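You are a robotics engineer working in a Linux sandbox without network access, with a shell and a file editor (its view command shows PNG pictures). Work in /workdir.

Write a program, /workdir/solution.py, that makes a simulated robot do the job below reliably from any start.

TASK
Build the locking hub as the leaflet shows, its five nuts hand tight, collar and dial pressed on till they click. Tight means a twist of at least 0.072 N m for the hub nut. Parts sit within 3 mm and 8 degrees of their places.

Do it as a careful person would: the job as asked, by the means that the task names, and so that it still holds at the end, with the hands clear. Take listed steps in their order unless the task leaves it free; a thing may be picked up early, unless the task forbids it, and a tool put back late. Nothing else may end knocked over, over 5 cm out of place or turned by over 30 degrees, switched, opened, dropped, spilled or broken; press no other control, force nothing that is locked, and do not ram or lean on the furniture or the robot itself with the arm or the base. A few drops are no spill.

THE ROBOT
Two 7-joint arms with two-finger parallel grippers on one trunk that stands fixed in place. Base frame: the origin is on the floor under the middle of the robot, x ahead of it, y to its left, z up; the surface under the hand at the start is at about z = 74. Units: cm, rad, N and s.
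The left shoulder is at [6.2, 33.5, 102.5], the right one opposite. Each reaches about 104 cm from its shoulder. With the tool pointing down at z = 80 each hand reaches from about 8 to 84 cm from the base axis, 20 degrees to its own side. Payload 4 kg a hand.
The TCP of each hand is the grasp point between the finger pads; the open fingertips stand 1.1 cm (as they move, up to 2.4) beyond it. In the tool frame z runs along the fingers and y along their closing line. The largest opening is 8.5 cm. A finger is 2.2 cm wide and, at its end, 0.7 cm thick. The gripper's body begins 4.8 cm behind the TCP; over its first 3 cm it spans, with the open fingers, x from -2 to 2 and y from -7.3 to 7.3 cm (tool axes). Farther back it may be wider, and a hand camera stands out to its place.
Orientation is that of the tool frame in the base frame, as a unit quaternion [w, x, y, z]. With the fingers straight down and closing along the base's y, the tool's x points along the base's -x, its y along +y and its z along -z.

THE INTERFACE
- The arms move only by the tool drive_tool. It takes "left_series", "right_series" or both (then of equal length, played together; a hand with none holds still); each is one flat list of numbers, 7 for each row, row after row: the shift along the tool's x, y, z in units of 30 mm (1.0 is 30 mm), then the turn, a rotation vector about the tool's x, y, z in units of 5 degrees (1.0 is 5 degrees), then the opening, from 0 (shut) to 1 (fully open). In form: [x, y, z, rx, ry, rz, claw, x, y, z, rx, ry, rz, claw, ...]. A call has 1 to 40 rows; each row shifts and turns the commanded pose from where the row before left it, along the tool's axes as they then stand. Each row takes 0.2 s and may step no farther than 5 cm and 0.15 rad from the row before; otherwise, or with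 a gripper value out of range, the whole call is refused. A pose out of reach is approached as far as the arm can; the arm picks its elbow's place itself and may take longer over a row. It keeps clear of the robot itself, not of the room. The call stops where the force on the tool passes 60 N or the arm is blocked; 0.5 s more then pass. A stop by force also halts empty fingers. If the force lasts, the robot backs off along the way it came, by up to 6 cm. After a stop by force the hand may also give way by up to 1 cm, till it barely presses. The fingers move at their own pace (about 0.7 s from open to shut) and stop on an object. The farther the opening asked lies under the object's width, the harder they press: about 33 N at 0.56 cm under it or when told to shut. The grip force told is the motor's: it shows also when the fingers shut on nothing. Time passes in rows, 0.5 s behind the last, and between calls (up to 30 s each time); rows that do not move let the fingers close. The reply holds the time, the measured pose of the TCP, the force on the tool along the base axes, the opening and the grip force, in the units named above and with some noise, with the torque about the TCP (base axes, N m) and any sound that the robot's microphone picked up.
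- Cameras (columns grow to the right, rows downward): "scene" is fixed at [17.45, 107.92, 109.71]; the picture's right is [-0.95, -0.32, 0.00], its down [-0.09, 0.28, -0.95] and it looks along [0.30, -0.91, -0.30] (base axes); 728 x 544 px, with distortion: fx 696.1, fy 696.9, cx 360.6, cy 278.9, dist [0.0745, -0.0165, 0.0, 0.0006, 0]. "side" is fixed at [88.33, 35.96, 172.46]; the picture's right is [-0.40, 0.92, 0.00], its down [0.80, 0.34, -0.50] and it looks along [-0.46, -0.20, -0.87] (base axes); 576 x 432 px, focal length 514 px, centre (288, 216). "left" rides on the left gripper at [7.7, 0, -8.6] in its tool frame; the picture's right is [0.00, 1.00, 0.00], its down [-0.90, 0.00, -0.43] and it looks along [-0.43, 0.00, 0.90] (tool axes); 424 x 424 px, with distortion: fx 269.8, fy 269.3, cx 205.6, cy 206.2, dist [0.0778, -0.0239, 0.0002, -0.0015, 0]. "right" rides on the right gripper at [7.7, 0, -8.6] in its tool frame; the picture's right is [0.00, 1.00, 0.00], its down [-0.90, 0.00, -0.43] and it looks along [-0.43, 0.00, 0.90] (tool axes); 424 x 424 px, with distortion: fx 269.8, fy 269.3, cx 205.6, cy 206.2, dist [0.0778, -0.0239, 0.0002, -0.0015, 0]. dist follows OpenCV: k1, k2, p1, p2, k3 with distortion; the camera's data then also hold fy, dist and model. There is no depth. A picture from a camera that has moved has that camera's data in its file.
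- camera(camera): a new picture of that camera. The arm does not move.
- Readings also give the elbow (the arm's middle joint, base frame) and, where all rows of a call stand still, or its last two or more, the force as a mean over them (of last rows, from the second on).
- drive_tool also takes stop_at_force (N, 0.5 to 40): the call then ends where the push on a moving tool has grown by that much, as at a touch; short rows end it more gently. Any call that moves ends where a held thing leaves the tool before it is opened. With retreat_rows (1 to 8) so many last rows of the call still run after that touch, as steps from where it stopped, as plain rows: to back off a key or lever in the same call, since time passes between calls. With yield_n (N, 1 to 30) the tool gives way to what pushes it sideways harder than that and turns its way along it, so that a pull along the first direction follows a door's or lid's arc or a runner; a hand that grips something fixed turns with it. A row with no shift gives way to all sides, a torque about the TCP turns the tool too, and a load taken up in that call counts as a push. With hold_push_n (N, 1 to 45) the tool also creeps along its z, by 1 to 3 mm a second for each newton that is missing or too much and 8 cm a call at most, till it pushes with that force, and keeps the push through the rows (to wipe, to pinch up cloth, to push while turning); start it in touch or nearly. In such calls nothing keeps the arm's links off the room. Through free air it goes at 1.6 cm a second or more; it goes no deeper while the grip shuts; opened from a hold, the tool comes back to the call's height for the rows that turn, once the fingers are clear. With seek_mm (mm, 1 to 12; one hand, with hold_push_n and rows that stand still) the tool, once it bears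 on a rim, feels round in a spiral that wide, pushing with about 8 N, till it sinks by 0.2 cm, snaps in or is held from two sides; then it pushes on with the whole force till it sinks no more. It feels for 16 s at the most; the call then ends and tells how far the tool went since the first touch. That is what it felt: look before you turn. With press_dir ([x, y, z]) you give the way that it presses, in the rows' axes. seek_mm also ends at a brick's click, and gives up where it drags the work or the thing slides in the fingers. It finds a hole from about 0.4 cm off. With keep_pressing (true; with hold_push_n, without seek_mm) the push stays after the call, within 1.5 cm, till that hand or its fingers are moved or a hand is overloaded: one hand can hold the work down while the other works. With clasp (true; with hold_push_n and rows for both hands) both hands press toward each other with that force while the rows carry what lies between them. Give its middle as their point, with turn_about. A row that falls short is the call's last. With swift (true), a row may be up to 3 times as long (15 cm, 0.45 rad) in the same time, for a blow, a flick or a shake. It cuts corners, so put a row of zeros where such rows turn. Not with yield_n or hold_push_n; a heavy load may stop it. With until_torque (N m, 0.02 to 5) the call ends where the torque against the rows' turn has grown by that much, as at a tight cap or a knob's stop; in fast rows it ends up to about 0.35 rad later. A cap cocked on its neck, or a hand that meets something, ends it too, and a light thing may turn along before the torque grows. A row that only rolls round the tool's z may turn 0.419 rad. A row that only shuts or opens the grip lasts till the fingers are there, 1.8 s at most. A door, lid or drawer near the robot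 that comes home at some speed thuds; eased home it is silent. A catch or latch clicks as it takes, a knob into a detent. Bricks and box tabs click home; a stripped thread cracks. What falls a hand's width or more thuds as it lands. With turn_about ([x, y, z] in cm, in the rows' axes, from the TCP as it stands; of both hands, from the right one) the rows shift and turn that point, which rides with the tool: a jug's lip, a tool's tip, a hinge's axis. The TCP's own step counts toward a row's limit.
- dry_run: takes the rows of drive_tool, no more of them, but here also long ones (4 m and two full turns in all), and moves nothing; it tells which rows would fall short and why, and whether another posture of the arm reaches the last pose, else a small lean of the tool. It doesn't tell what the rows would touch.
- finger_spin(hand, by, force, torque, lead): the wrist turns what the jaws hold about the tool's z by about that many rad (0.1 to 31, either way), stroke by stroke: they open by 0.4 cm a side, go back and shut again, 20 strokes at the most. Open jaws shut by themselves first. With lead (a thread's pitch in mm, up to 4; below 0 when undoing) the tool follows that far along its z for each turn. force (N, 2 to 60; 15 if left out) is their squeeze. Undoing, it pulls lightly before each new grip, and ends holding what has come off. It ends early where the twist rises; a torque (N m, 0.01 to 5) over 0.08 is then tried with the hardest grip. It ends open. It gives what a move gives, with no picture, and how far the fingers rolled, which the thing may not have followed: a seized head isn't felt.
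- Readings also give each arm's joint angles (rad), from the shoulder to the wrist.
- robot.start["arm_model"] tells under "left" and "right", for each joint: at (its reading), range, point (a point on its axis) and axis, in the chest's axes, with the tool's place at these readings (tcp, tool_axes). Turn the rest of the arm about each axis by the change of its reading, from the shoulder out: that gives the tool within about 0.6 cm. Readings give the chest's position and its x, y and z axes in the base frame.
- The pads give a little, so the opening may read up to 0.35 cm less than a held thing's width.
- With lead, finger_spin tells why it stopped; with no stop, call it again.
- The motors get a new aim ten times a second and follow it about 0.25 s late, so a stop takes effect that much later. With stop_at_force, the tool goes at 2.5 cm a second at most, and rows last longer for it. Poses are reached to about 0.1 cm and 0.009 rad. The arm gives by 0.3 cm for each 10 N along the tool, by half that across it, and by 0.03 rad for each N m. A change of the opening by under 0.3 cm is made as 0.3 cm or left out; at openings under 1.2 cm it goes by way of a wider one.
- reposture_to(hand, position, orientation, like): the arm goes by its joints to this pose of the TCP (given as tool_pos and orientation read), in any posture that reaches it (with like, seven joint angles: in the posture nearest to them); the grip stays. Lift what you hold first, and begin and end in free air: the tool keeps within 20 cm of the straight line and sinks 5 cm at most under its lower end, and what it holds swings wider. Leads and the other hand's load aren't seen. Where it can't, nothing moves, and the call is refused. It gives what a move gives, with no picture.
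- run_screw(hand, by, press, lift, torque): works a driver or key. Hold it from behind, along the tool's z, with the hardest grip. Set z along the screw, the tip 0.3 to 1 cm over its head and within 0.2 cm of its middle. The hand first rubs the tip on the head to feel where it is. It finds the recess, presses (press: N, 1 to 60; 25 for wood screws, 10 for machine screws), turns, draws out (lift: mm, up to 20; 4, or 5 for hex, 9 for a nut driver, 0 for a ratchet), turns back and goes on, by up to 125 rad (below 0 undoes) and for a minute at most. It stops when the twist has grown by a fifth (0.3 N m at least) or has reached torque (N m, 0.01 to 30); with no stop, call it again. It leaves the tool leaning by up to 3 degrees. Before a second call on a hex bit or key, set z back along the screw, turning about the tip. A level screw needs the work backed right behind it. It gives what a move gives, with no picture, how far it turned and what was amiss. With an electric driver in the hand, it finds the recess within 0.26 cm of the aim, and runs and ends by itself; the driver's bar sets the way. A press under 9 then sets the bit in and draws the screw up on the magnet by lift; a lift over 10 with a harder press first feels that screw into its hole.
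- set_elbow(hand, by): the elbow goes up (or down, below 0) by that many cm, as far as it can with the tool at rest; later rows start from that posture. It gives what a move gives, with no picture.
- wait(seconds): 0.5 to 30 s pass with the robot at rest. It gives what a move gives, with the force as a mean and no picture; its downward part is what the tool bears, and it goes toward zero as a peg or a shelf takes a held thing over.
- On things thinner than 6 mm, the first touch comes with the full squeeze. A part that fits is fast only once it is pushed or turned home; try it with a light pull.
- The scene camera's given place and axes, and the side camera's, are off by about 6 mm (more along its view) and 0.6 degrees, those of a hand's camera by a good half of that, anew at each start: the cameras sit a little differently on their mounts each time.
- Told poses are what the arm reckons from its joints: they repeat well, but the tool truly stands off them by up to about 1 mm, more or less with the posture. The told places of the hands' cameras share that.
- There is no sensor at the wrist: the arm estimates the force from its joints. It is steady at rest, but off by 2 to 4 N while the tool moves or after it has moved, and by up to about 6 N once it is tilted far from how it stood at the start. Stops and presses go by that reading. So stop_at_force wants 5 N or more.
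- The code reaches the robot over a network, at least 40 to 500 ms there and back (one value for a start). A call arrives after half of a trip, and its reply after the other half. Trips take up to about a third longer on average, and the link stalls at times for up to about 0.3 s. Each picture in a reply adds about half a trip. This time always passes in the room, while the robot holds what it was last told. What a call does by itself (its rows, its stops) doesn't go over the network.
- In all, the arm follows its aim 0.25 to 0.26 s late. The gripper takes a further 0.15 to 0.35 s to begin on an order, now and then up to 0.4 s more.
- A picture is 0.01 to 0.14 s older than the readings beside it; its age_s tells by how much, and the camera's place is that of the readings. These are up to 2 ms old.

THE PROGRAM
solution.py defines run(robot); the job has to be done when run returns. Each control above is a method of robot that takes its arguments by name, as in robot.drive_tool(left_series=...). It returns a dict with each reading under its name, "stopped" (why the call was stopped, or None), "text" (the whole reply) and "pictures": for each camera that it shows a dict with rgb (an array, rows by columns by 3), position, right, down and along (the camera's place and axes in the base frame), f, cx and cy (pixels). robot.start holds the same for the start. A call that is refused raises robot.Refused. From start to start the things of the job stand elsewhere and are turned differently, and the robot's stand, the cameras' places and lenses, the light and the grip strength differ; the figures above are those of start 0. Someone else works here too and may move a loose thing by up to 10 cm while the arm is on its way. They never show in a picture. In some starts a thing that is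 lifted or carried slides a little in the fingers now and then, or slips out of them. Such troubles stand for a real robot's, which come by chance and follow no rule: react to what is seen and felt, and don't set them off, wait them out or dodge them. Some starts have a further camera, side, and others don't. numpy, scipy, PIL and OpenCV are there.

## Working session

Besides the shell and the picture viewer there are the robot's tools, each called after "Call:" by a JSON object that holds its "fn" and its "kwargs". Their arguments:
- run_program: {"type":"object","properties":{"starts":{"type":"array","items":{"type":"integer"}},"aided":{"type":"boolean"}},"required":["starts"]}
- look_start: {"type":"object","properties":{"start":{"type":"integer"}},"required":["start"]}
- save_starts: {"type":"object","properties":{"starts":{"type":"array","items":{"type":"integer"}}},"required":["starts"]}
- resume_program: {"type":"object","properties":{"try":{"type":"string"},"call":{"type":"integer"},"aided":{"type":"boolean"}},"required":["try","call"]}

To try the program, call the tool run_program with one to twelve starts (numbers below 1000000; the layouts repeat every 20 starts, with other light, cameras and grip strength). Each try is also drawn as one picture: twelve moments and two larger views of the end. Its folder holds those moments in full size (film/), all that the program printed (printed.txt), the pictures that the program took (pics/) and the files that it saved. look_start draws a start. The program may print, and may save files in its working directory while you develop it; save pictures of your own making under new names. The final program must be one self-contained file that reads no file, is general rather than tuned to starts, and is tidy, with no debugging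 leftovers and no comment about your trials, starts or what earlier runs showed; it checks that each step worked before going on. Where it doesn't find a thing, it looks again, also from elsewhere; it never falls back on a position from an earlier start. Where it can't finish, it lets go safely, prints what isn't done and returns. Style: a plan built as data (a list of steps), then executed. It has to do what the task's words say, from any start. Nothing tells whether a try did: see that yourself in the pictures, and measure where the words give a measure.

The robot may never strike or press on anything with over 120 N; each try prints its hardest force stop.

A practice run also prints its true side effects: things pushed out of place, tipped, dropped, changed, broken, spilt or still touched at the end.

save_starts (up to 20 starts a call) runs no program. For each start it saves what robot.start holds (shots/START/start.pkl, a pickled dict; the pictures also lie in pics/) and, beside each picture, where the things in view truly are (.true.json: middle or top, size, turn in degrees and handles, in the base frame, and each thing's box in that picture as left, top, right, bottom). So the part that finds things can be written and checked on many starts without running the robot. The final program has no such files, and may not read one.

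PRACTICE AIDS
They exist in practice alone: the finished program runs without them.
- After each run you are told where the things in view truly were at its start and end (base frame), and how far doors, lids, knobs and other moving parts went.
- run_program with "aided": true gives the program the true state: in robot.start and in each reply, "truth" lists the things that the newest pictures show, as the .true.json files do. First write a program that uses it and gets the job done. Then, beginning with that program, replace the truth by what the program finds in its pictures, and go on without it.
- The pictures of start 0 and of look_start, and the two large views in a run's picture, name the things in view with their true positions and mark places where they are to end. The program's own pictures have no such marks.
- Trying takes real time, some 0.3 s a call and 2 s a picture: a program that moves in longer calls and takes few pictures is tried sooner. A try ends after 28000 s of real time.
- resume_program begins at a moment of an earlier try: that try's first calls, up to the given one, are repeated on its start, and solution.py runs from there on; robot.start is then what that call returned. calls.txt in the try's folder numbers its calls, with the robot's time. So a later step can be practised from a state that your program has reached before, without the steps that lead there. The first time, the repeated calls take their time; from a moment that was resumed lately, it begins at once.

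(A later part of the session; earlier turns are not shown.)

Call:
{"fn": "run_program", "kwargs": {"starts": [41,42,43,44,45,46,47,48,49,50,51,52]}}

```text
start 41: the program ran to its end; ended at 61 s after 42 calls; force stops 0; side effects: none; picture: runs/012_start41/film.png
truly, at the start (base frame, cm): thrust washer middle [57.8, -17.0, 77.2], turned -94.0 degrees; drive gear middle [27.5, 23.0, 75.2], turned -72.0 degrees; clutch ring middle [38.8, 28.3, 74.7], turned 21.0 degrees; hub body middle [55.9, 25.9, 75.7], turned 109.0 degrees; hub cover middle [42.8, 50.3, 74.6], turned 135.0 degrees; stud spacer middle [52.5, -7.2, 77.2], turned -94.0 degrees; stud spacer middle [52.1, -12.2, 77.2], turned -94.0 degrees; stud spacer middle [51.8, -17.2, 77.2], turned -94.0 degrees; stud spacer middle [58.7, -6.5, 77.2], turned -94.0 degrees; stud spacer middle [58.4, -10.8, 77.2], turned -94.0 degrees; retaining collar middle [33.5, 38.3, 74.4], turned 12.0 degrees; hub nut middle [57.6, 5.3, 74.6], turned -32.0 degrees; hub nut middle [49.1, 1.3, 74.6], turned -38.0 degrees; hub nut middle [37.6, -6.0, 74.6], turned 163.0 degrees; hub nut middle [30.4, 5.7, 74.6], turned 41.0 degrees; hub nut middle [44.3, -2.6, 74.6], turned 28.0 degrees
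truly, at the end (base frame, cm): thrust washer middle [57.8, -17.0, 77.2], turned -94.0 degrees; drive gear middle [27.5, 23.0, 75.2], turned -72.0 degrees; clutch ring middle [38.8, 28.3, 74.7], turned 21.0 degrees; hub body middle [55.9, 25.9, 75.7], turned 109.0 degrees; hub cover middle [42.8, 50.3, 74.6], turned 135.0 degrees; stud spacer middle [52.5, -7.2, 77.2], turned -94.0 degrees; stud spacer middle [52.1, -12.2, 77.2], turned -94.0 degrees; stud spacer middle [51.8, -17.2, 77.2], turned -94.0 degrees; stud spacer middle [58.7, -6.5, 77.2], turned -94.0 degrees; stud spacer middle [58.4, -10.8, 77.2], turned -94.0 degrees; retaining collar middle [33.5, 38.3, 74.4], turned 12.0 degrees; hub nut middle [57.6, 5.3, 74.6], turned -32.0 degrees; hub nut middle [49.1, 1.3, 74.6], turned -38.0 degrees; hub nut middle [37.6, -6.0, 74.6], turned 163.0 degrees; hub nut middle [30.4, 5.7, 74.6], turned 41.0 degrees; hub nut middle [44.3, -2.6, 74.6], turned 28.0 degrees

start 42: the program ran to its end; ended at 59 s after 42 calls; force stops 0; side effects: none; picture: runs/012_start42/film.png
truly, at the start (base frame, cm): thrust washer middle [54.4, -15.8, 77.2], turned -105.0 degrees; drive gear middle [27.9, 34.5, 75.2], turned -53.0 degrees; clutch ring middle [50.6, 32.0, 74.7], turned 109.0 degrees; hub body middle [27.9, 17.9, 75.7], turned 71.0 degrees; hub cover middle [47.3, 45.2, 74.6], turned 154.0 degrees; stud spacer middle [51.1, -5.2, 77.2], turned -105.0 degrees; stud spacer middle [49.8, -10.0, 77.2], turned -105.0 degrees; stud spacer middle [48.5, -14.8, 77.2], turned -105.0 degrees; stud spacer middle [57.4, -5.7, 77.2], turned -105.0 degrees; stud spacer middle [56.2, -9.9, 77.2], turned -105.0 degrees; retaining collar middle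 [35.3, 43.8, 74.4], turned -32.0 degrees; hub nut middle [31.3, -10.0, 74.6], turned -153.0 degrees; hub nut middle [43.6, -30.7, 74.6], turned 170.0 degrees; hub nut middle [24.9, 7.3, 74.6], turned 102.0 degrees; hub nut middle [27.6, -11.4, 74.6], turned 149.0 degrees; hub nut middle [46.0, -25.7, 74.6], turned 147.0 degrees
truly, at the end (base frame, cm): thrust washer middle [54.4, -15.8, 77.2], turned -105.0 degrees; drive gear middle [27.9, 34.5, 75.2], turned -53.0 degrees; clutch ring middle [50.6, 32.0, 74.7], turned 109.0 degrees; hub body middle [27.9, 17.9, 75.7], turned 71.0 degrees; hub cover middle [47.3, 45.2, 74.6], turned 154.0 degrees; stud spacer middle [51.1, -5.2, 77.2], turned -105.0 degrees; stud spacer middle [49.8, -10.0, 77.2], turned -105.0 degrees; stud spacer middle [48.5, -14.8, 77.2], turned -105.0 degrees; stud spacer middle [57.4, -5.7, 77.2], turned -105.0 degrees; stud spacer middle [56.2, -9.9, 77.2], turned -105.0 degrees; retaining collar middle [35.3, 43.8, 74.4], turned -32.0 degrees; hub nut middle [31.3, -10.0, 74.6], turned -153.0 degrees; hub nut middle [43.6, -30.7, 74.6], turned 170.0 degrees; hub nut middle [24.9, 7.3, 74.6], turned 102.0 degrees; hub nut middle [27.6, -11.4, 74.6], turned 149.0 degrees; hub nut middle [46.0, -25.7, 74.6], turned 147.0 degrees

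start 43: the program ran to its end; ended at 68 s after 42 calls; force stops 0; side effects: none; picture: runs/012_start43/film.png
truly, at the start (base frame, cm): thrust washer middle [55.2, -33.1, 77.2], turned -104.0 degrees; drive gear middle [38.8, -19.0, 75.2], turned 94.0 degrees; clutch ring middle [29.1, -4.8, 74.7], turned 96.0 degrees; hub body middle [53.0, 11.4, 75.7], turned -72.0 degrees; hub cover middle [51.1, 30.9, 74.6], turned -163.0 degrees; stud spacer middle [51.7, -22.5, 77.2], turned -104.0 degrees; stud spacer middle [50.5, -27.3, 77.2], turned -104.0 degrees; stud spacer middle [49.2, -32.1, 77.2], turned -104.0 degrees; stud spacer middle [58.0, -22.8, 77.2], turned -104.0 degrees; stud spacer middle [56.9, -27.1, 77.2], turned -104.0 degrees; retaining collar middle [34.5, 27.2, 74.4], turned -68.0 degrees; hub nut middle [34.3, 8.6, 74.6], turned 111.0 degrees; hub nut middle [29.0, 14.7, 74.6], turned 119.0 degrees; hub nut middle [32.2, -27.1, 74.6], turned 178.0 degrees; hub nut middle [41.0, 9.7, 74.6], turned 174.0 degrees; hub nut middle [56.9, -2.0, 74.6], turned -134.0 degrees
truly, at the end (base frame, cm): thrust washer middle [55.2, -33.1, 77.2], turned -104.0 degrees; drive gear middle [38.8, -19.0, 75.2], turned 94.0 degrees; clutch ring middle [29.1, -4.8, 74.7], turned 96.0 degrees; hub body middle [53.0, 11.4, 75.7], turned -72.0 degrees; hub cover middle [51.1, 30.9, 74.6], turned -163.0 degrees; stud spacer middle [51.7, -22.5, 77.2], turned -104.0 degrees; stud spacer middle [50.5, -27.3, 77.2], turned -104.0 degrees; stud spacer middle [49.2, -32.1, 77.2], turned -104.0 degrees; stud spacer middle [58.0, -22.8, 77.2], turned -104.0 degrees; stud spacer middle [56.9, -27.1, 77.2], turned -104.0 degrees; retaining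 collar middle [34.5, 27.2, 74.4], turned -68.0 degrees; hub nut middle [34.3, 8.6, 74.6], turned 111.0 degrees; hub nut middle [29.0, 14.7, 74.6], turned 119.0 degrees; hub nut middle [32.2, -27.1, 74.6], turned 178.0 degrees; hub nut middle [41.0, 9.7, 74.6], turned 174.0 degrees; hub nut middle [56.9, -2.0, 74.6], turned -134.0 degrees

start 44: the program ran to its end; ended at 51 s after 42 calls; force stops 0; side effects: none; picture: runs/012_start44/film.png
truly, at the start (base frame, cm): thrust washer middle [65.9, -16.0, 77.2], turned -87.0 degrees; drive gear middle [43.0, 26.2, 75.2], turned -121.0 degrees; clutch ring middle [46.7, 38.4, 74.7], turned -30.0 degrees; hub body middle [60.2, 30.3, 75.7], turned -80.0 degrees; hub cover middle [65.3, 50.0, 74.6], turned 48.0 degrees; stud spacer middle [59.5, -6.9, 77.2], turned -87.0 degrees; stud spacer middle [59.7, -11.9, 77.2], turned -87.0 degrees; stud spacer middle [59.9, -16.9, 77.2], turned -87.0 degrees; stud spacer middle [65.6, -5.4, 77.2], turned -87.0 degrees; stud spacer middle [65.8, -9.8, 77.2], turned -87.0 degrees; retaining collar middle [41.6, 13.6, 74.4], turned -153.0 degrees; hub nut middle [58.8, 21.5, 74.6], turned -22.0 degrees; hub nut middle [52.8, -27.7, 74.6], turned -70.0 degrees; hub nut middle [64.9, 1.2, 74.6], turned 47.0 degrees; hub nut middle [68.3, 4.7, 74.6], turned 87.0 degrees; hub nut middle [61.0, -23.5, 74.6], turned -76.0 degrees
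truly, at the end (base frame, cm): thrust washer middle [65.9, -16.0, 77.2], turned -87.0 degrees; drive gear middle [43.0, 26.2, 75.2], turned -121.0 degrees; clutch ring middle [46.7, 38.4, 74.7], turned -30.0 degrees; hub body middle [60.2, 30.3, 75.7], turned -80.0 degrees; hub cover middle [65.3, 50.0, 74.6], turned 48.0 degrees; stud spacer middle [59.5, -6.9, 77.2], turned -87.0 degrees; stud spacer middle [59.7, -11.9, 77.2], turned -87.0 degrees; stud spacer middle [59.9, -16.9, 77.2], turned -87.0 degrees; stud spacer middle [65.6, -5.4, 77.2], turned -87.0 degrees; stud spacer middle [65.8, -9.8, 77.2], turned -87.0 degrees; retaining collar middle [41.6, 13.6, 74.4], turned -153.0 degrees; hub nut middle [58.8, 21.5, 74.6], turned -22.0 degrees; hub nut middle [52.8, -27.7, 74.6], turned -70.0 degrees; hub nut middle [64.9, 1.2, 74.6], turned 47.0 degrees; hub nut middle [68.3, 4.7, 74.6], turned 87.0 degrees; hub nut middle [61.0, -23.5, 74.6], turned -76.0 degrees

start 45: the program ran to its end; ended at 56 s after 42 calls; force stops 0; side effects: none; picture: runs/012_start45/film.png
truly, at the start (base frame, cm): thrust washer middle [53.9, -21.3, 77.2], turned -96.0 degrees; drive gear middle [60.0, 4.4, 75.2], turned -116.0 degrees; clutch ring middle [38.9, 50.3, 74.7], turned 155.0 degrees; hub body middle [47.5, 23.8, 75.7], turned -68.0 degrees; hub cover middle [54.4, 44.2, 74.6], turned -108.0 degrees; stud spacer middle [49.0, -11.3, 77.2], turned -96.0 degrees; stud spacer middle [48.4, -16.2, 77.2], turned -96.0 degrees; stud spacer middle [47.9, -21.2, 77.2], turned -96.0 degrees; stud spacer middle [55.3, -10.7, 77.2], turned -96.0 degrees; stud spacer middle [54.8, -15.1, 77.2], turned -96.0 degrees; retaining collar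 middle [63.1, 29.1, 74.4], turned 9.0 degrees; hub nut middle [31.7, 3.8, 74.6], turned 127.0 degrees; hub nut middle [31.7, -1.8, 74.6], turned -82.0 degrees; hub nut middle [74.8, -22.9, 74.6], turned 173.0 degrees; hub nut middle [62.7, -19.1, 74.6], turned 23.0 degrees; hub nut middle [43.9, -4.6, 74.6], turned 109.0 degrees
truly, at the end (base frame, cm): thrust washer middle [53.9, -21.3, 77.2], turned -96.0 degrees; drive gear middle [60.0, 4.4, 75.2], turned -116.0 degrees; clutch ring middle [38.9, 50.3, 74.7], turned 155.0 degrees; hub body middle [47.5, 23.8, 75.7], turned -68.0 degrees; hub cover middle [54.4, 44.2, 74.6], turned -108.0 degrees; stud spacer middle [49.0, -11.3, 77.2], turned -96.0 degrees; stud spacer middle [48.4, -16.2, 77.2], turned -96.0 degrees; stud spacer middle [47.9, -21.2, 77.2], turned -96.0 degrees; stud spacer middle [55.3, -10.7, 77.2], turned -96.0 degrees; stud spacer middle [54.8, -15.1, 77.2], turned -96.0 degrees; retaining collar middle [63.1, 29.1, 74.4], turned 9.0 degrees; hub nut middle [31.7, 3.8, 74.6], turned 127.0 degrees; hub nut middle [31.7, -1.8, 74.6], turned -82.0 degrees; hub nut middle [74.8, -22.9, 74.6], turned 173.0 degrees; hub nut middle [62.7, -19.1, 74.6], turned 23.0 degrees; hub nut middle [43.9, -4.6, 74.6], turned 109.0 degrees

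start 46: the program ran to its end; ended at 61 s after 42 calls; force stops 0; side effects: none; picture: runs/012_start46/film.png
truly, at the start (base frame, cm): thrust washer middle [57.2, -28.0, 77.2], turned -90.0 degrees; drive gear middle [32.0, 36.6, 75.2], turned -79.0 degrees; clutch ring middle [36.5, 25.0, 74.7], turned 109.0 degrees; hub body middle [51.2, 16.7, 75.7], turned 54.0 degrees; hub cover middle [58.1, 33.0, 74.6], turned 175.0 degrees; stud spacer middle [51.2, -18.6, 77.2], turned -90.0 degrees; stud spacer middle [51.2, -23.6, 77.2], turned -90.0 degrees; stud spacer middle [51.2, -28.6, 77.2], turned -90.0 degrees; stud spacer middle [57.4, -17.4, 77.2], turned -90.0 degrees; stud spacer middle [57.4, -21.8, 77.2], turned -90.0 degrees; retaining collar middle [43.9, 34.3, 74.4], turned 0.0 degrees; hub nut middle [57.5, 0.0, 74.6], turned -37.0 degrees; hub nut middle [34.2, -2.0, 74.6], turned -90.0 degrees; hub nut middle [62.5, -5.7, 74.6], turned -92.0 degrees; hub nut middle [27.2, 11.3, 74.6], turned -68.0 degrees; hub nut middle [28.3, 3.7, 74.6], turned -54.0 degrees
truly, at the end (base frame, cm): thrust washer middle [57.2, -28.0, 77.2], turned -90.0 degrees; drive gear middle [32.0, 36.6, 75.2], turned -79.0 degrees; clutch ring middle [36.5, 25.0, 74.7], turned 109.0 degrees; hub body middle [51.2, 16.7, 75.7], turned 54.0 degrees; hub cover middle [58.1, 33.0, 74.6], turned 175.0 degrees; stud spacer middle [51.2, -18.6, 77.2], turned -90.0 degrees; stud spacer middle [51.2, -23.6, 77.2], turned -90.0 degrees; stud spacer middle [51.2, -28.6, 77.2], turned -90.0 degrees; stud spacer middle [57.4, -17.4, 77.2], turned -90.0 degrees; stud spacer middle [57.4, -21.8, 77.2], turned -90.0 degrees; retaining collar middle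 [43.9, 34.3, 74.4], turned 0.0 degrees; hub nut middle [57.5, 0.0, 74.6], turned -37.0 degrees; hub nut middle [34.2, -2.0, 74.6], turned -90.0 degrees; hub nut middle [62.5, -5.7, 74.6], turned -92.0 degrees; hub nut middle [27.2, 11.3, 74.6], turned -68.0 degrees; hub nut middle [28.3, 3.7, 74.6], turned -54.0 degrees

start 47: the program ran to its end; ended at 58 s after 42 calls; force stops 0; side effects: none; picture: runs/012_start47/film.png
truly, at the start (base frame, cm): thrust washer middle [65.6, -27.0, 77.2], turned -72.0 degrees; drive gear middle [37.1, -8.0, 75.2], turned 176.0 degrees; clutch ring middle [36.4, 33.8, 74.7], turned 27.0 degrees; hub body middle [58.5, 41.9, 75.7], turned -79.0 degrees; hub cover middle [35.1, 14.4, 74.6], turned -177.0 degrees; stud spacer middle [56.9, -20.0, 77.2], turned -72.0 degrees; stud spacer middle [58.5, -24.8, 77.2], turned -72.0 degrees; stud spacer middle [60.1, -29.5, 77.2], turned -72.0 degrees; stud spacer middle [62.4, -16.9, 77.2], turned -72.0 degrees; stud spacer middle [63.8, -21.1, 77.2], turned -72.0 degrees; retaining collar middle [46.9, 19.5, 74.4], turned 76.0 degrees; hub nut middle [63.1, -8.5, 74.6], turned 138.0 degrees; hub nut middle [57.6, -10.1, 74.6], turned 138.0 degrees; hub nut middle [38.5, -22.7, 74.6], turned 55.0 degrees; hub nut middle [36.6, -31.0, 74.6], turned 4.0 degrees; hub nut middle [42.2, -42.0, 74.6], turned 178.0 degrees
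truly, at the end (base frame, cm): thrust washer middle [65.6, -27.0, 77.2], turned -72.0 degrees; drive gear middle [37.1, -8.0, 75.2], turned 176.0 degrees; clutch ring middle [36.4, 33.8, 74.7], turned 27.0 degrees; hub body middle [58.5, 41.9, 75.7], turned -79.0 degrees; hub cover middle [35.1, 14.4, 74.6], turned -177.0 degrees; stud spacer middle [56.9, -20.0, 77.2], turned -72.0 degrees; stud spacer middle [58.5, -24.8, 77.2], turned -72.0 degrees; stud spacer middle [60.1, -29.5, 77.2], turned -72.0 degrees; stud spacer middle [62.4, -16.9, 77.2], turned -72.0 degrees; stud spacer middle [63.8, -21.1, 77.2], turned -72.0 degrees; retaining collar middle [46.9, 19.5, 74.4], turned 76.0 degrees; hub nut middle [63.1, -8.5, 74.6], turned 138.0 degrees; hub nut middle [57.6, -10.1, 74.6], turned 138.0 degrees; hub nut middle [38.5, -22.7, 74.6], turned 55.0 degrees; hub nut middle [36.6, -31.0, 74.6], turned 4.0 degrees; hub nut middle [42.2, -42.0, 74.6], turned 178.0 degrees

start 48: the program ran to its end; ended at 56 s after 42 calls; force stops 0; side effects: none; picture: runs/012_start48/film.png
truly, at the start (base frame, cm): thrust washer middle [49.8, -21.2, 77.2], turned -107.0 degrees; drive gear middle [31.5, 21.4, 75.2], turned 85.0 degrees; clutch ring middle [35.4, 4.9, 74.7], turned -75.0 degrees; hub body middle [51.4, 26.6, 75.7], turned -71.0 degrees; hub cover middle [53.3, 51.4, 74.6], turned 164.0 degrees; stud spacer middle [46.8, -10.4, 77.2], turned -107.0 degrees; stud spacer middle [45.4, -15.2, 77.2], turned -107.0 degrees; stud spacer middle [43.9, -20.0, 77.2], turned -107.0 degrees; stud spacer middle [53.1, -11.1, 77.2], turned -107.0 degrees; stud spacer middle [51.8, -15.3, 77.2], turned -107.0 degrees; retaining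 collar middle [35.2, 54.2, 74.4], turned -159.0 degrees; hub nut middle [27.9, 7.1, 74.6], turned -128.0 degrees; hub nut middle [65.8, 2.1, 74.6], turned 49.0 degrees; hub nut middle [27.8, -17.1, 74.6], turned -163.0 degrees; hub nut middle [27.8, -5.9, 74.6], turned -68.0 degrees; hub nut middle [36.8, -2.0, 74.6], turned -81.0 degrees
truly, at the end (base frame, cm): thrust washer middle [49.8, -21.2, 77.2], turned -107.0 degrees; drive gear middle [31.5, 21.4, 75.2], turned 85.0 degrees; clutch ring middle [35.4, 4.9, 74.7], turned -75.0 degrees; hub body middle [51.4, 26.6, 75.7], turned -71.0 degrees; hub cover middle [53.3, 51.4, 74.6], turned 164.0 degrees; stud spacer middle [46.8, -10.4, 77.2], turned -107.0 degrees; stud spacer middle [45.4, -15.2, 77.2], turned -107.0 degrees; stud spacer middle [43.9, -20.0, 77.2], turned -107.0 degrees; stud spacer middle [53.1, -11.1, 77.2], turned -107.0 degrees; stud spacer middle [51.8, -15.3, 77.2], turned -107.0 degrees; retaining collar middle [35.2, 54.2, 74.4], turned -159.0 degrees; hub nut middle [27.9, 7.1, 74.6], turned -128.0 degrees; hub nut middle [65.8, 2.1, 74.6], turned 49.0 degrees; hub nut middle [27.8, -17.1, 74.6], turned -163.0 degrees; hub nut middle [27.8, -5.9, 74.6], turned -68.0 degrees; hub nut middle [36.8, -2.0, 74.6], turned -81.0 degrees

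start 49: the program ran to its end; ended at 71 s after 42 calls; force stops 0; side effects: none; picture: runs/012_start49/film.png
truly, at the start (base frame, cm): thrust washer middle [55.8, -23.1, 77.2], turned -68.0 degrees; drive gear middle [55.8, 9.6, 75.2], turned 99.0 degrees; clutch ring middle [51.6, 20.5, 74.7], turned 157.0 degrees; hub body middle [44.1, 32.7, 75.7], turned 93.0 degrees; hub cover middle [29.2, 20.2, 74.6], turned -14.0 degrees; stud spacer middle [46.7, -16.6, 77.2], turned -68.0 degrees; stud spacer middle [48.5, -21.2, 77.2], turned -68.0 degrees; stud spacer middle [50.4, -25.9, 77.2], turned -68.0 degrees; stud spacer middle [52.0, -13.2, 77.2], turned -68.0 degrees; stud spacer middle [53.6, -17.2, 77.2], turned -68.0 degrees; retaining collar middle [22.5, 8.9, 74.4], turned 26.0 degrees; hub nut middle [29.1, -8.3, 74.6], turned 62.0 degrees; hub nut middle [36.2, -28.2, 74.6], turned 158.0 degrees; hub nut middle [35.0, -35.7, 74.6], turned -120.0 degrees; hub nut middle [26.8, -0.4, 74.6], turned 127.0 degrees; hub nut middle [51.2, -34.2, 74.6], turned -28.0 degrees
truly, at the end (base frame, cm): thrust washer middle [55.8, -23.1, 77.2], turned -68.0 degrees; drive gear middle [55.8, 9.6, 75.2], turned 99.0 degrees; clutch ring middle [51.6, 20.5, 74.7], turned 157.0 degrees; hub body middle [44.1, 32.7, 75.7], turned 93.0 degrees; hub cover middle [29.2, 20.2, 74.6], turned -14.0 degrees; stud spacer middle [46.7, -16.6, 77.2], turned -68.0 degrees; stud spacer middle [48.5, -21.2, 77.2], turned -68.0 degrees; stud spacer middle [50.4, -25.9, 77.2], turned -68.0 degrees; stud spacer middle [52.0, -13.2, 77.2], turned -68.0 degrees; stud spacer middle [53.6, -17.2, 77.2], turned -68.0 degrees; retaining collar middle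 [22.5, 8.9, 74.4], turned 26.0 degrees; hub nut middle [29.1, -8.3, 74.6], turned 62.0 degrees; hub nut middle [36.2, -28.2, 74.6], turned 158.0 degrees; hub nut middle [35.0, -35.7, 74.6], turned -120.0 degrees; hub nut middle [26.8, -0.4, 74.6], turned 127.0 degrees; hub nut middle [51.2, -34.2, 74.6], turned -28.0 degrees

start 50: the program ran to its end; ended at 63 s after 42 calls; force stops 0; side effects: none; picture: runs/012_start50/film.png
truly, at the start (base frame, cm): thrust washer middle [49.9, -21.7, 77.2], turned -96.0 degrees; drive gear middle [33.0, -1.3, 75.2], turned -166.0 degrees; clutch ring middle [31.3, 40.5, 74.7], turned -67.0 degrees; hub body middle [42.7, 26.3, 75.7], turned -38.0 degrees; hub cover middle [51.7, 42.1, 74.6], turned -6.0 degrees; stud spacer middle [45.0, -11.7, 77.2], turned -96.0 degrees; stud spacer middle [44.5, -16.6, 77.2], turned -96.0 degrees; stud spacer middle [43.9, -21.6, 77.2], turned -96.0 degrees; stud spacer middle [51.3, -11.2, 77.2], turned -96.0 degrees; stud spacer middle [50.8, -15.5, 77.2], turned -96.0 degrees; retaining collar middle [29.5, 31.9, 74.4], turned -16.0 degrees; hub nut middle [28.0, -26.6, 74.6], turned 164.0 degrees; hub nut middle [32.1, 6.0, 74.6], turned 95.0 degrees; hub nut middle [57.8, 11.3, 74.6], turned 75.0 degrees; hub nut middle [25.5, 5.2, 74.6], turned 60.0 degrees; hub nut middle [53.1, 8.3, 74.6], turned -19.0 degrees
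truly, at the end (base frame, cm): thrust washer middle [49.9, -21.7, 77.2], turned -96.0 degrees; drive gear middle [33.0, -1.3, 75.2], turned -166.0 degrees; clutch ring middle [31.3, 40.5, 74.7], turned -67.0 degrees; hub body middle [42.7, 26.3, 75.7], turned -38.0 degrees; hub cover middle [51.7, 42.1, 74.6], turned -6.0 degrees; stud spacer middle [45.0, -11.7, 77.2], turned -96.0 degrees; stud spacer middle [44.5, -16.6, 77.2], turned -96.0 degrees; stud spacer middle [43.9, -21.6, 77.2], turned -96.0 degrees; stud spacer middle [51.3, -11.2, 77.2], turned -96.0 degrees; stud spacer middle [50.8, -15.5, 77.2], turned -96.0 degrees; retaining collar middle [29.5, 31.9, 74.4], turned -16.0 degrees; hub nut middle [28.0, -26.6, 74.6], turned 164.0 degrees; hub nut middle [32.1, 6.0, 74.6], turned 95.0 degrees; hub nut middle [57.8, 11.3, 74.6], turned 75.0 degrees; hub nut middle [25.5, 5.2, 74.6], turned 60.0 degrees; hub nut middle [53.1, 8.3, 74.6], turned -19.0 degrees

start 51: the program ran to its end; ended at 57 s after 42 calls; force stops 0; side effects: none; picture: runs/012_start51/film.png
truly, at the start (base frame, cm): thrust washer middle [47.2, -25.8, 77.2], turned -78.0 degrees; drive gear middle [31.8, 36.7, 75.2], turned 18.0 degrees; clutch ring middle [33.0, 21.1, 74.7], turned 66.0 degrees; hub body middle [45.3, 21.0, 75.7], turned -91.0 degrees; hub cover middle [48.0, 42.9, 74.6], turned -147.0 degrees; stud spacer middle [39.4, -17.8, 77.2], turned -78.0 degrees; stud spacer middle [40.4, -22.7, 77.2], turned -78.0 degrees; stud spacer middle [41.5, -27.6, 77.2], turned -78.0 degrees; stud spacer middle [45.2, -15.4, 77.2], turned -78.0 degrees; stud spacer middle [46.1, -19.7, 77.2], turned -78.0 degrees; retaining collar middle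 [28.5, 44.7, 74.4], turned -31.0 degrees; hub nut middle [27.5, 6.7, 74.6], turned -57.0 degrees; hub nut middle [25.2, -0.9, 74.6], turned -175.0 degrees; hub nut middle [29.7, -17.7, 74.6], turned 17.0 degrees; hub nut middle [30.5, -36.0, 74.6], turned -147.0 degrees; hub nut middle [23.2, 9.8, 74.6], turned -100.0 degrees
truly, at the end (base frame, cm): thrust washer middle [47.2, -25.8, 77.2], turned -78.0 degrees; drive gear middle [31.8, 36.7, 75.2], turned 18.0 degrees; clutch ring middle [33.0, 21.1, 74.7], turned 66.0 degrees; hub body middle [45.3, 21.0, 75.7], turned -91.0 degrees; hub cover middle [48.0, 42.9, 74.6], turned -147.0 degrees; stud spacer middle [39.4, -17.8, 77.2], turned -78.0 degrees; stud spacer middle [40.4, -22.7, 77.2], turned -78.0 degrees; stud spacer middle [41.5, -27.6, 77.2], turned -78.0 degrees; stud spacer middle [45.2, -15.4, 77.2], turned -78.0 degrees; stud spacer middle [46.1, -19.7, 77.2], turned -78.0 degrees; retaining collar middle [28.5, 44.7, 74.4], turned -31.0 degrees; hub nut middle [27.5, 6.7, 74.6], turned -57.0 degrees; hub nut middle [25.2, -0.9, 74.6], turned -175.0 degrees; hub nut middle [29.7, -17.7, 74.6], turned 17.0 degrees; hub nut middle [30.5, -36.0, 74.6], turned -147.0 degrees; hub nut middle [23.2, 9.8, 74.6], turned -100.0 degrees

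start 52: the program ran to its end; ended at 61 s after 43 calls; force stops 0; side effects: none; picture: runs/012_start52/film.png
truly, at the start (base frame, cm): thrust washer middle [62.5, -21.3, 77.2], turned -75.0 degrees; drive gear middle [40.8, -12.7, 75.2], turned 48.0 degrees; clutch ring middle [30.4, 13.6, 74.7], turned 137.0 degrees; hub body middle [63.8, 14.1, 75.7], turned -81.0 degrees; hub cover middle [50.8, 35.5, 74.6], turned 146.0 degrees; stud spacer middle [54.3, -13.7, 77.2], turned -75.0 degrees; stud spacer middle [55.6, -18.6, 77.2], turned -75.0 degrees; stud spacer middle [56.9, -23.4, 77.2], turned -75.0 degrees; stud spacer middle [60.0, -11.0, 77.2], turned -75.0 degrees; stud spacer middle [61.1, -15.2, 77.2], turned -75.0 degrees; retaining collar middle [36.5, 38.9, 74.4], turned 47.0 degrees; hub nut middle [48.3, 17.9, 74.6], turned -93.0 degrees; hub nut middle [70.6, -28.0, 74.6], turned 111.0 degrees; hub nut middle [39.5, -21.2, 74.6], turned 104.0 degrees; hub nut middle [44.2, -25.7, 74.6], turned 114.0 degrees; hub nut middle [41.5, -1.6, 74.6], turned 119.0 degrees
truly, at the end (base frame, cm): thrust washer middle [62.5, -21.3, 77.2], turned -75.0 degrees; drive gear middle [40.8, -12.7, 75.2], turned 48.0 degrees; clutch ring middle [30.4, 13.6, 74.7], turned 137.0 degrees; hub body middle [63.8, 14.1, 75.7], turned -81.0 degrees; hub cover middle [50.8, 35.5, 74.6], turned 146.0 degrees; stud spacer middle [54.3, -13.7, 77.2], turned -75.0 degrees; stud spacer middle [55.6, -18.6, 77.2], turned -75.0 degrees; stud spacer middle [56.9, -23.4, 77.2], turned -75.0 degrees; stud spacer middle [60.0, -11.0, 77.2], turned -75.0 degrees; stud spacer middle [61.1, -15.2, 77.2], turned -75.0 degrees; retaining collar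 middle [36.5, 38.9, 74.4], turned 47.0 degrees; hub nut middle [48.3, 17.9, 74.6], turned -93.0 degrees; hub nut middle [70.6, -28.0, 74.6], turned 111.0 degrees; hub nut middle [39.5, -21.2, 74.6], turned 104.0 degrees; hub nut middle [44.2, -25.7, 74.6], turned 114.0 degrees; hub nut middle [41.5, -1.6, 74.6], turned 119.0 degrees
```

Call:
{"fn": "run_program", "kwargs": {"starts": [53,54,55,56,57,58,59,60]}}

```text
start 53: the program ran to its end; ended at 58 s after 42 calls; force stops 0; side effects: none; picture: runs/013_start53/film.png
truly, at the start (base frame, cm): thrust washer middle [56.0, -24.0, 77.2], turned -97.0 degrees; drive gear middle [42.7, 17.8, 75.2], turned -62.0 degrees; clutch ring middle [49.4, 36.0, 74.7], turned -95.0 degrees; hub body middle [60.0, 23.0, 75.7], turned 24.0 degrees; hub cover middle [63.1, 45.0, 74.6], turned 83.0 degrees; stud spacer middle [51.2, -13.9, 77.2], turned -97.0 degrees; stud spacer middle [50.6, -18.9, 77.2], turned -97.0 degrees; stud spacer middle [50.0, -23.9, 77.2], turned -97.0 degrees; stud spacer middle [57.5, -13.5, 77.2], turned -97.0 degrees; stud spacer middle [56.9, -17.9, 77.2], turned -97.0 degrees; retaining collar middle [47.8, 26.6, 74.4], turned -169.0 degrees; hub nut middle [36.3, 10.5, 74.6], turned 89.0 degrees; hub nut middle [39.3, -2.2, 74.6], turned 11.0 degrees; hub nut middle [69.8, -28.6, 74.6], turned -145.0 degrees; hub nut middle [39.9, -7.5, 74.6], turned 78.0 degrees; hub nut middle [62.3, -3.3, 74.6], turned 166.0 degrees
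truly, at the end (base frame, cm): thrust washer middle [56.0, -24.0, 77.2], turned -97.0 degrees; drive gear middle [42.7, 17.8, 75.2], turned -62.0 degrees; clutch ring middle [49.4, 36.0, 74.7], turned -95.0 degrees; hub body middle [60.0, 23.0, 75.7], turned 24.0 degrees; hub cover middle [63.1, 45.0, 74.6], turned 83.0 degrees; stud spacer middle [51.2, -13.9, 77.2], turned -97.0 degrees; stud spacer middle [50.6, -18.9, 77.2], turned -97.0 degrees; stud spacer middle [50.0, -23.9, 77.2], turned -97.0 degrees; stud spacer middle [57.5, -13.5, 77.2], turned -97.0 degrees; stud spacer middle [56.9, -17.9, 77.2], turned -97.0 degrees; retaining collar middle [47.8, 26.6, 74.4], turned -169.0 degrees; hub nut middle [36.3, 10.5, 74.6], turned 89.0 degrees; hub nut middle [39.3, -2.2, 74.6], turned 11.0 degrees; hub nut middle [69.8, -28.6, 74.6], turned -145.0 degrees; hub nut middle [39.9, -7.5, 74.6], turned 78.0 degrees; hub nut middle [62.3, -3.3, 74.6], turned 166.0 degrees

start 54: the program ran to its end; ended at 55 s after 42 calls; force stops 0; side effects: none; picture: runs/013_start54/film.png
truly, at the start (base frame, cm): thrust washer middle [52.7, -19.7, 77.2], turned -67.0 degrees; drive gear middle [30.4, 17.6, 75.2], turned 103.0 degrees; clutch ring middle [34.7, 47.3, 74.7], turned -172.0 degrees; hub body middle [45.1, 25.4, 75.7], turned 168.0 degrees; hub cover middle [60.5, 56.1, 74.6], turned -112.0 degrees; stud spacer middle [43.5, -13.4, 77.2], turned -67.0 degrees; stud spacer middle [45.4, -18.0, 77.2], turned -67.0 degrees; stud spacer middle [47.4, -22.6, 77.2], turned -67.0 degrees; stud spacer middle [48.7, -9.8, 77.2], turned -67.0 degrees; stud spacer middle [50.4, -13.9, 77.2], turned -67.0 degrees; retaining collar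 middle [45.6, 39.2, 74.4], turned 20.0 degrees; hub nut middle [33.4, 10.0, 74.6], turned -54.0 degrees; hub nut middle [44.6, -34.5, 74.6], turned 122.0 degrees; hub nut middle [38.2, -30.1, 74.6], turned 147.0 degrees; hub nut middle [57.2, 10.6, 74.6], turned 29.0 degrees; hub nut middle [70.0, -24.5, 74.6], turned 23.0 degrees
truly, at the end (base frame, cm): thrust washer middle [52.7, -19.7, 77.2], turned -67.0 degrees; drive gear middle [30.4, 17.6, 75.2], turned 103.0 degrees; clutch ring middle [34.7, 47.3, 74.7], turned -172.0 degrees; hub body middle [45.1, 25.4, 75.7], turned 168.0 degrees; hub cover middle [60.5, 56.1, 74.6], turned -112.0 degrees; stud spacer middle [43.5, -13.4, 77.2], turned -67.0 degrees; stud spacer middle [45.4, -18.0, 77.2], turned -67.0 degrees; stud spacer middle [47.4, -22.6, 77.2], turned -67.0 degrees; stud spacer middle [48.7, -9.8, 77.2], turned -67.0 degrees; stud spacer middle [50.4, -13.9, 77.2], turned -67.0 degrees; retaining collar middle [45.6, 39.2, 74.4], turned 20.0 degrees; hub nut middle [33.4, 10.0, 74.6], turned -54.0 degrees; hub nut middle [44.6, -34.5, 74.6], turned 122.0 degrees; hub nut middle [38.2, -30.1, 74.6], turned 147.0 degrees; hub nut middle [57.2, 10.6, 74.6], turned 29.0 degrees; hub nut middle [70.0, -24.5, 74.6], turned 23.0 degrees

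start 55: the program ran to its end; ended at 57 s after 42 calls; force stops 0; side effects: none; picture: runs/013_start55/film.png
truly, at the start (base frame, cm): thrust washer middle [59.1, -21.7, 77.2], turned -99.0 degrees; drive gear middle [30.6, 13.9, 75.2], turned -64.0 degrees; clutch ring middle [32.3, 1.7, 74.7], turned -83.0 degrees; hub body middle [39.4, 29.9, 75.7], turned -104.0 degrees; hub cover middle [44.0, 53.2, 74.6], turned 165.0 degrees; stud spacer middle [54.6, -11.5, 77.2], turned -99.0 degrees; stud spacer middle [53.8, -16.5, 77.2], turned -99.0 degrees; stud spacer middle [53.1, -21.4, 77.2], turned -99.0 degrees; stud spacer middle [60.9, -11.3, 77.2], turned -99.0 degrees; stud spacer middle [60.2, -15.6, 77.2], turned -99.0 degrees; retaining collar middle [62.2, 20.8, 74.4], turned 121.0 degrees; hub nut middle [40.2, -7.4, 74.6], turned 85.0 degrees; hub nut middle [58.6, 9.0, 74.6], turned -126.0 degrees; hub nut middle [35.4, -4.9, 74.6], turned 37.0 degrees; hub nut middle [46.0, -7.6, 74.6], turned -28.0 degrees; hub nut middle [26.7, -20.3, 74.6], turned 170.0 degrees
truly, at the end (base frame, cm): thrust washer middle [59.1, -21.7, 77.2], turned -99.0 degrees; drive gear middle [30.6, 13.9, 75.2], turned -64.0 degrees; clutch ring middle [32.3, 1.7, 74.7], turned -83.0 degrees; hub body middle [39.4, 29.9, 75.7], turned -104.0 degrees; hub cover middle [44.0, 53.2, 74.6], turned 165.0 degrees; stud spacer middle [54.6, -11.5, 77.2], turned -99.0 degrees; stud spacer middle [53.8, -16.5, 77.2], turned -99.0 degrees; stud spacer middle [53.1, -21.4, 77.2], turned -99.0 degrees; stud spacer middle [60.9, -11.3, 77.2], turned -99.0 degrees; stud spacer middle [60.2, -15.6, 77.2], turned -99.0 degrees; retaining collar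 middle [62.2, 20.8, 74.4], turned 121.0 degrees; hub nut middle [40.2, -7.4, 74.6], turned 85.0 degrees; hub nut middle [58.6, 9.0, 74.6], turned -126.0 degrees; hub nut middle [35.4, -4.9, 74.6], turned 37.0 degrees; hub nut middle [46.0, -7.6, 74.6], turned -28.0 degrees; hub nut middle [26.7, -20.3, 74.6], turned 170.0 degrees

start 56: the program ran to its end; ended at 63 s after 42 calls; force stops 0; side effects: none; picture: runs/013_start56/film.png
truly, at the start (base frame, cm): thrust washer middle [66.0, -13.2, 77.2], turned -73.0 degrees; drive gear middle [39.3, 5.8, 75.2], turned -86.0 degrees; clutch ring middle [45.3, 29.9, 74.7], turned 35.0 degrees; hub body middle [60.5, 26.0, 75.7], turned 11.0 degrees; hub cover middle [41.9, 44.1, 74.6], turned -16.0 degrees; stud spacer middle [57.5, -6.0, 77.2], turned -73.0 degrees; stud spacer middle [59.0, -10.8, 77.2], turned -73.0 degrees; stud spacer middle [60.5, -15.5, 77.2], turned -73.0 degrees; stud spacer middle [63.1, -3.0, 77.2], turned -73.0 degrees; stud spacer middle [64.4, -7.2, 77.2], turned -73.0 degrees; retaining collar middle [40.7, 15.3, 74.4], turned 150.0 degrees; hub nut middle [41.1, -33.2, 74.6], turned 53.0 degrees; hub nut middle [40.8, -21.3, 74.6], turned 21.0 degrees; hub nut middle [50.7, -3.4, 74.6], turned 77.0 degrees; hub nut middle [36.9, 27.4, 74.6], turned -134.0 degrees; hub nut middle [32.0, 21.1, 74.6], turned 179.0 degrees
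truly, at the end (base frame, cm): thrust washer middle [66.0, -13.2, 77.2], turned -73.0 degrees; drive gear middle [39.3, 5.8, 75.2], turned -86.0 degrees; clutch ring middle [45.3, 29.9, 74.7], turned 35.0 degrees; hub body middle [60.5, 26.0, 75.7], turned 11.0 degrees; hub cover middle [41.9, 44.1, 74.6], turned -16.0 degrees; stud spacer middle [57.5, -6.0, 77.2], turned -73.0 degrees; stud spacer middle [59.0, -10.8, 77.2], turned -73.0 degrees; stud spacer middle [60.5, -15.5, 77.2], turned -73.0 degrees; stud spacer middle [63.1, -3.0, 77.2], turned -73.0 degrees; stud spacer middle [64.4, -7.2, 77.2], turned -73.0 degrees; retaining collar middle [40.7, 15.3, 74.4], turned 150.0 degrees; hub nut middle [41.1, -33.2, 74.6], turned 53.0 degrees; hub nut middle [40.8, -21.3, 74.6], turned 21.0 degrees; hub nut middle [50.7, -3.4, 74.6], turned 77.0 degrees; hub nut middle [36.9, 27.4, 74.6], turned -134.0 degrees; hub nut middle [32.0, 21.1, 74.6], turned 179.0 degrees

start 57: the program ran to its end; ended at 64 s after 42 calls; force stops 0; side effects: none; picture: runs/013_start57/film.png
truly, at the start (base frame, cm): thrust washer middle [48.5, -16.7, 77.2], turned -91.0 degrees; drive gear middle [43.0, 45.7, 75.2], turned 132.0 degrees; clutch ring middle [33.5, 17.7, 74.7], turned -15.0 degrees; hub body middle [51.7, 25.7, 75.7], turned -13.0 degrees; hub cover middle [63.0, 45.5, 74.6], turned -169.0 degrees; stud spacer middle [42.7, -7.2, 77.2], turned -91.0 degrees; stud spacer middle [42.6, -12.2, 77.2], turned -91.0 degrees; stud spacer middle [42.5, -17.2, 77.2], turned -91.0 degrees; stud spacer middle [49.0, -6.1, 77.2], turned -91.0 degrees; stud spacer middle [48.9, -10.5, 77.2], turned -91.0 degrees; retaining collar middle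 [31.3, 42.9, 74.4], turned -173.0 degrees; hub nut middle [33.8, 4.5, 74.6], turned -150.0 degrees; hub nut middle [31.6, -16.6, 74.6], turned -132.0 degrees; hub nut middle [28.3, -0.9, 74.6], turned 32.0 degrees; hub nut middle [33.5, -0.4, 74.6], turned 168.0 degrees; hub nut middle [37.8, -23.7, 74.6], turned -162.0 degrees
truly, at the end (base frame, cm): thrust washer middle [48.5, -16.7, 77.2], turned -91.0 degrees; drive gear middle [43.0, 45.7, 75.2], turned 132.0 degrees; clutch ring middle [33.5, 17.7, 74.7], turned -15.0 degrees; hub body middle [51.7, 25.7, 75.7], turned -13.0 degrees; hub cover middle [63.0, 45.5, 74.6], turned -169.0 degrees; stud spacer middle [42.7, -7.2, 77.2], turned -91.0 degrees; stud spacer middle [42.6, -12.2, 77.2], turned -91.0 degrees; stud spacer middle [42.5, -17.2, 77.2], turned -91.0 degrees; stud spacer middle [49.0, -6.1, 77.2], turned -91.0 degrees; stud spacer middle [48.9, -10.5, 77.2], turned -91.0 degrees; retaining collar middle [31.3, 42.9, 74.4], turned -173.0 degrees; hub nut middle [33.8, 4.5, 74.6], turned -150.0 degrees; hub nut middle [31.6, -16.6, 74.6], turned -132.0 degrees; hub nut middle [28.3, -0.9, 74.6], turned 32.0 degrees; hub nut middle [33.5, -0.4, 74.6], turned 168.0 degrees; hub nut middle [37.8, -23.7, 74.6], turned -162.0 degrees

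start 58: the program ran to its end; ended at 59 s after 42 calls; force stops 0; side effects: none; picture: runs/013_start58/film.png
truly, at the start (base frame, cm): thrust washer middle [66.6, -12.0, 77.2], turned -89.0 degrees; drive gear middle [37.2, 0.1, 75.2], turned 171.0 degrees; clutch ring middle [39.7, 26.6, 74.7], turned -167.0 degrees; hub body middle [58.7, 32.7, 75.7], turned 26.0 degrees; hub cover middle [43.4, 49.3, 74.6], turned 117.0 degrees; stud spacer middle [60.4, -2.7, 77.2], turned -89.0 degrees; stud spacer middle [60.5, -7.7, 77.2], turned -89.0 degrees; stud spacer middle [60.6, -12.7, 77.2], turned -89.0 degrees; stud spacer middle [66.6, -1.4, 77.2], turned -89.0 degrees; stud spacer middle [66.7, -5.8, 77.2], turned -89.0 degrees; retaining collar middle [39.8, 36.4, 74.4], turned 99.0 degrees; hub nut middle [62.1, 10.2, 74.6], turned 179.0 degrees; hub nut middle [56.9, -22.8, 74.6], turned -93.0 degrees; hub nut middle [44.8, -5.6, 74.6], turned 130.0 degrees; hub nut middle [33.0, -7.3, 74.6], turned -25.0 degrees; hub nut middle [34.2, -24.3, 74.6], turned 44.0 degrees
truly, at the end (base frame, cm): thrust washer middle [66.6, -12.0, 77.2], turned -89.0 degrees; drive gear middle [37.2, 0.1, 75.2], turned 171.0 degrees; clutch ring middle [39.7, 26.6, 74.7], turned -167.0 degrees; hub body middle [58.7, 32.7, 75.7], turned 26.0 degrees; hub cover middle [43.4, 49.3, 74.6], turned 117.0 degrees; stud spacer middle [60.4, -2.7, 77.2], turned -89.0 degrees; stud spacer middle [60.5, -7.7, 77.2], turned -89.0 degrees; stud spacer middle [60.6, -12.7, 77.2], turned -89.0 degrees; stud spacer middle [66.6, -1.4, 77.2], turned -89.0 degrees; stud spacer middle [66.7, -5.8, 77.2], turned -89.0 degrees; retaining collar middle [39.8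, 36.4, 74.4], turned 99.0 degrees; hub nut middle [62.1, 10.2, 74.6], turned 179.0 degrees; hub nut middle [56.9, -22.8, 74.6], turned -93.0 degrees; hub nut middle [44.8, -5.6, 74.6], turned 130.0 degrees; hub nut middle [33.0, -7.3, 74.6], turned -25.0 degrees; hub nut middle [34.2, -24.3, 74.6], turned 44.0 degrees

start 59: the program ran to its end; ended at 61 s after 43 calls; force stops 0; side effects: none; picture: runs/013_start59/film.png
truly, at the start (base frame, cm): thrust washer middle [40.9, -28.2, 77.2], turned -126.0 degrees; drive gear middle [35.3, 16.1, 75.2], turned -55.0 degrees; clutch ring middle [31.0, 33.7, 74.7], turned -60.0 degrees; hub body middle [49.4, 15.1, 75.7], turned -13.0 degrees; hub cover middle [46.5, 31.7, 74.6], turned -31.0 degrees; stud spacer middle [41.5, -17.1, 77.2], turned -126.0 degrees; stud spacer middle [38.6, -21.1, 77.2], turned -126.0 degrees; stud spacer middle [35.7, -25.2, 77.2], turned -126.0 degrees; stud spacer middle [47.3, -19.7, 77.2], turned -126.0 degrees; stud spacer middle [44.7, -23.3, 77.2], turned -126.0 degrees; retaining collar middle [30.2, 24.8, 74.4], turned -9.0 degrees; hub nut middle [27.1, -14.4, 74.6], turned -32.0 degrees; hub nut middle [30.4, 6.9, 74.6], turned -89.0 degrees; hub nut middle [55.5, -6.2, 74.6], turned -144.0 degrees; hub nut middle [23.3, -32.5, 74.6], turned -36.0 degrees; hub nut middle [34.7, -44.2, 74.6], turned 107.0 degrees
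truly, at the end (base frame, cm): thrust washer middle [40.9, -28.2, 77.2], turned -126.0 degrees; drive gear middle [35.3, 16.1, 75.2], turned -55.0 degrees; clutch ring middle [31.0, 33.7, 74.7], turned -60.0 degrees; hub body middle [49.4, 15.1, 75.7], turned -13.0 degrees; hub cover middle [46.5, 31.7, 74.6], turned -31.0 degrees; stud spacer middle [41.5, -17.1, 77.2], turned -126.0 degrees; stud spacer middle [38.6, -21.1, 77.2], turned -126.0 degrees; stud spacer middle [35.7, -25.2, 77.2], turned -126.0 degrees; stud spacer middle [47.3, -19.7, 77.2], turned -126.0 degrees; stud spacer middle [44.7, -23.3, 77.2], turned -126.0 degrees; retaining collar middle [30.2, 24.8, 74.4], turned -9.0 degrees; hub nut middle [27.1, -14.4, 74.6], turned -32.0 degrees; hub nut middle [30.4, 6.9, 74.6], turned -89.0 degrees; hub nut middle [55.5, -6.2, 74.6], turned -144.0 degrees; hub nut middle [23.3, -32.5, 74.6], turned -36.0 degrees; hub nut middle [34.7, -44.2, 74.6], turned 107.0 degrees

start 60: the program ran to its end; ended at 59 s after 42 calls; force stops 0; side effects: none; picture: runs/013_start60/film.png
truly, at the start (base frame, cm): thrust washer middle [55.1, -16.9, 77.2], turned -63.0 degrees; drive gear middle [60.9, 12.1, 75.2], turned -173.0 degrees; clutch ring middle [34.4, 37.8, 74.7], turned 159.0 degrees; hub body middle [55.7, 35.8, 75.7], turned 162.0 degrees; hub cover middle [39.7, 52.8, 74.6], turned 25.0 degrees; stud spacer middle [45.6, -11.2, 77.2], turned -63.0 degrees; stud spacer middle [47.8, -15.6, 77.2], turned -63.0 degrees; stud spacer middle [50.1, -20.1, 77.2], turned -63.0 degrees; stud spacer middle [50.6, -7.3, 77.2], turned -63.0 degrees; stud spacer middle [52.5, -11.2, 77.2], turned -63.0 degrees; retaining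 collar middle [40.3, 23.1, 74.4], turned -145.0 degrees; hub nut middle [38.3, -2.9, 74.6], turned 174.0 degrees; hub nut middle [26.9, -15.3, 74.6], turned 177.0 degrees; hub nut middle [62.5, -8.1, 74.6], turned 95.0 degrees; hub nut middle [38.0, 16.8, 74.6], turned -98.0 degrees; hub nut middle [51.8, -29.3, 74.6], turned 157.0 degrees
truly, at the end (base frame, cm): thrust washer middle [55.1, -16.9, 77.2], turned -63.0 degrees; drive gear middle [60.9, 12.1, 75.2], turned -173.0 degrees; clutch ring middle [34.4, 37.8, 74.7], turned 159.0 degrees; hub body middle [55.7, 35.8, 75.7], turned 162.0 degrees; hub cover middle [39.7, 52.8, 74.6], turned 25.0 degrees; stud spacer middle [45.6, -11.2, 77.2], turned -63.0 degrees; stud spacer middle [47.8, -15.6, 77.2], turned -63.0 degrees; stud spacer middle [50.1, -20.1, 77.2], turned -63.0 degrees; stud spacer middle [50.6, -7.3, 77.2], turned -63.0 degrees; stud spacer middle [52.5, -11.2, 77.2], turned -63.0 degrees; retaining collar middle [40.3, 23.1, 74.4], turned -145.0 degrees; hub nut middle [38.3, -2.9, 74.6], turned 174.0 degrees; hub nut middle [26.9, -15.3, 74.6], turned 177.0 degrees; hub nut middle [62.5, -8.1, 74.6], turned 95.0 degrees; hub nut middle [38.0, 16.8, 74.6], turned -98.0 degrees; hub nut middle [51.8, -29.3, 74.6], turned 157.0 degrees
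```

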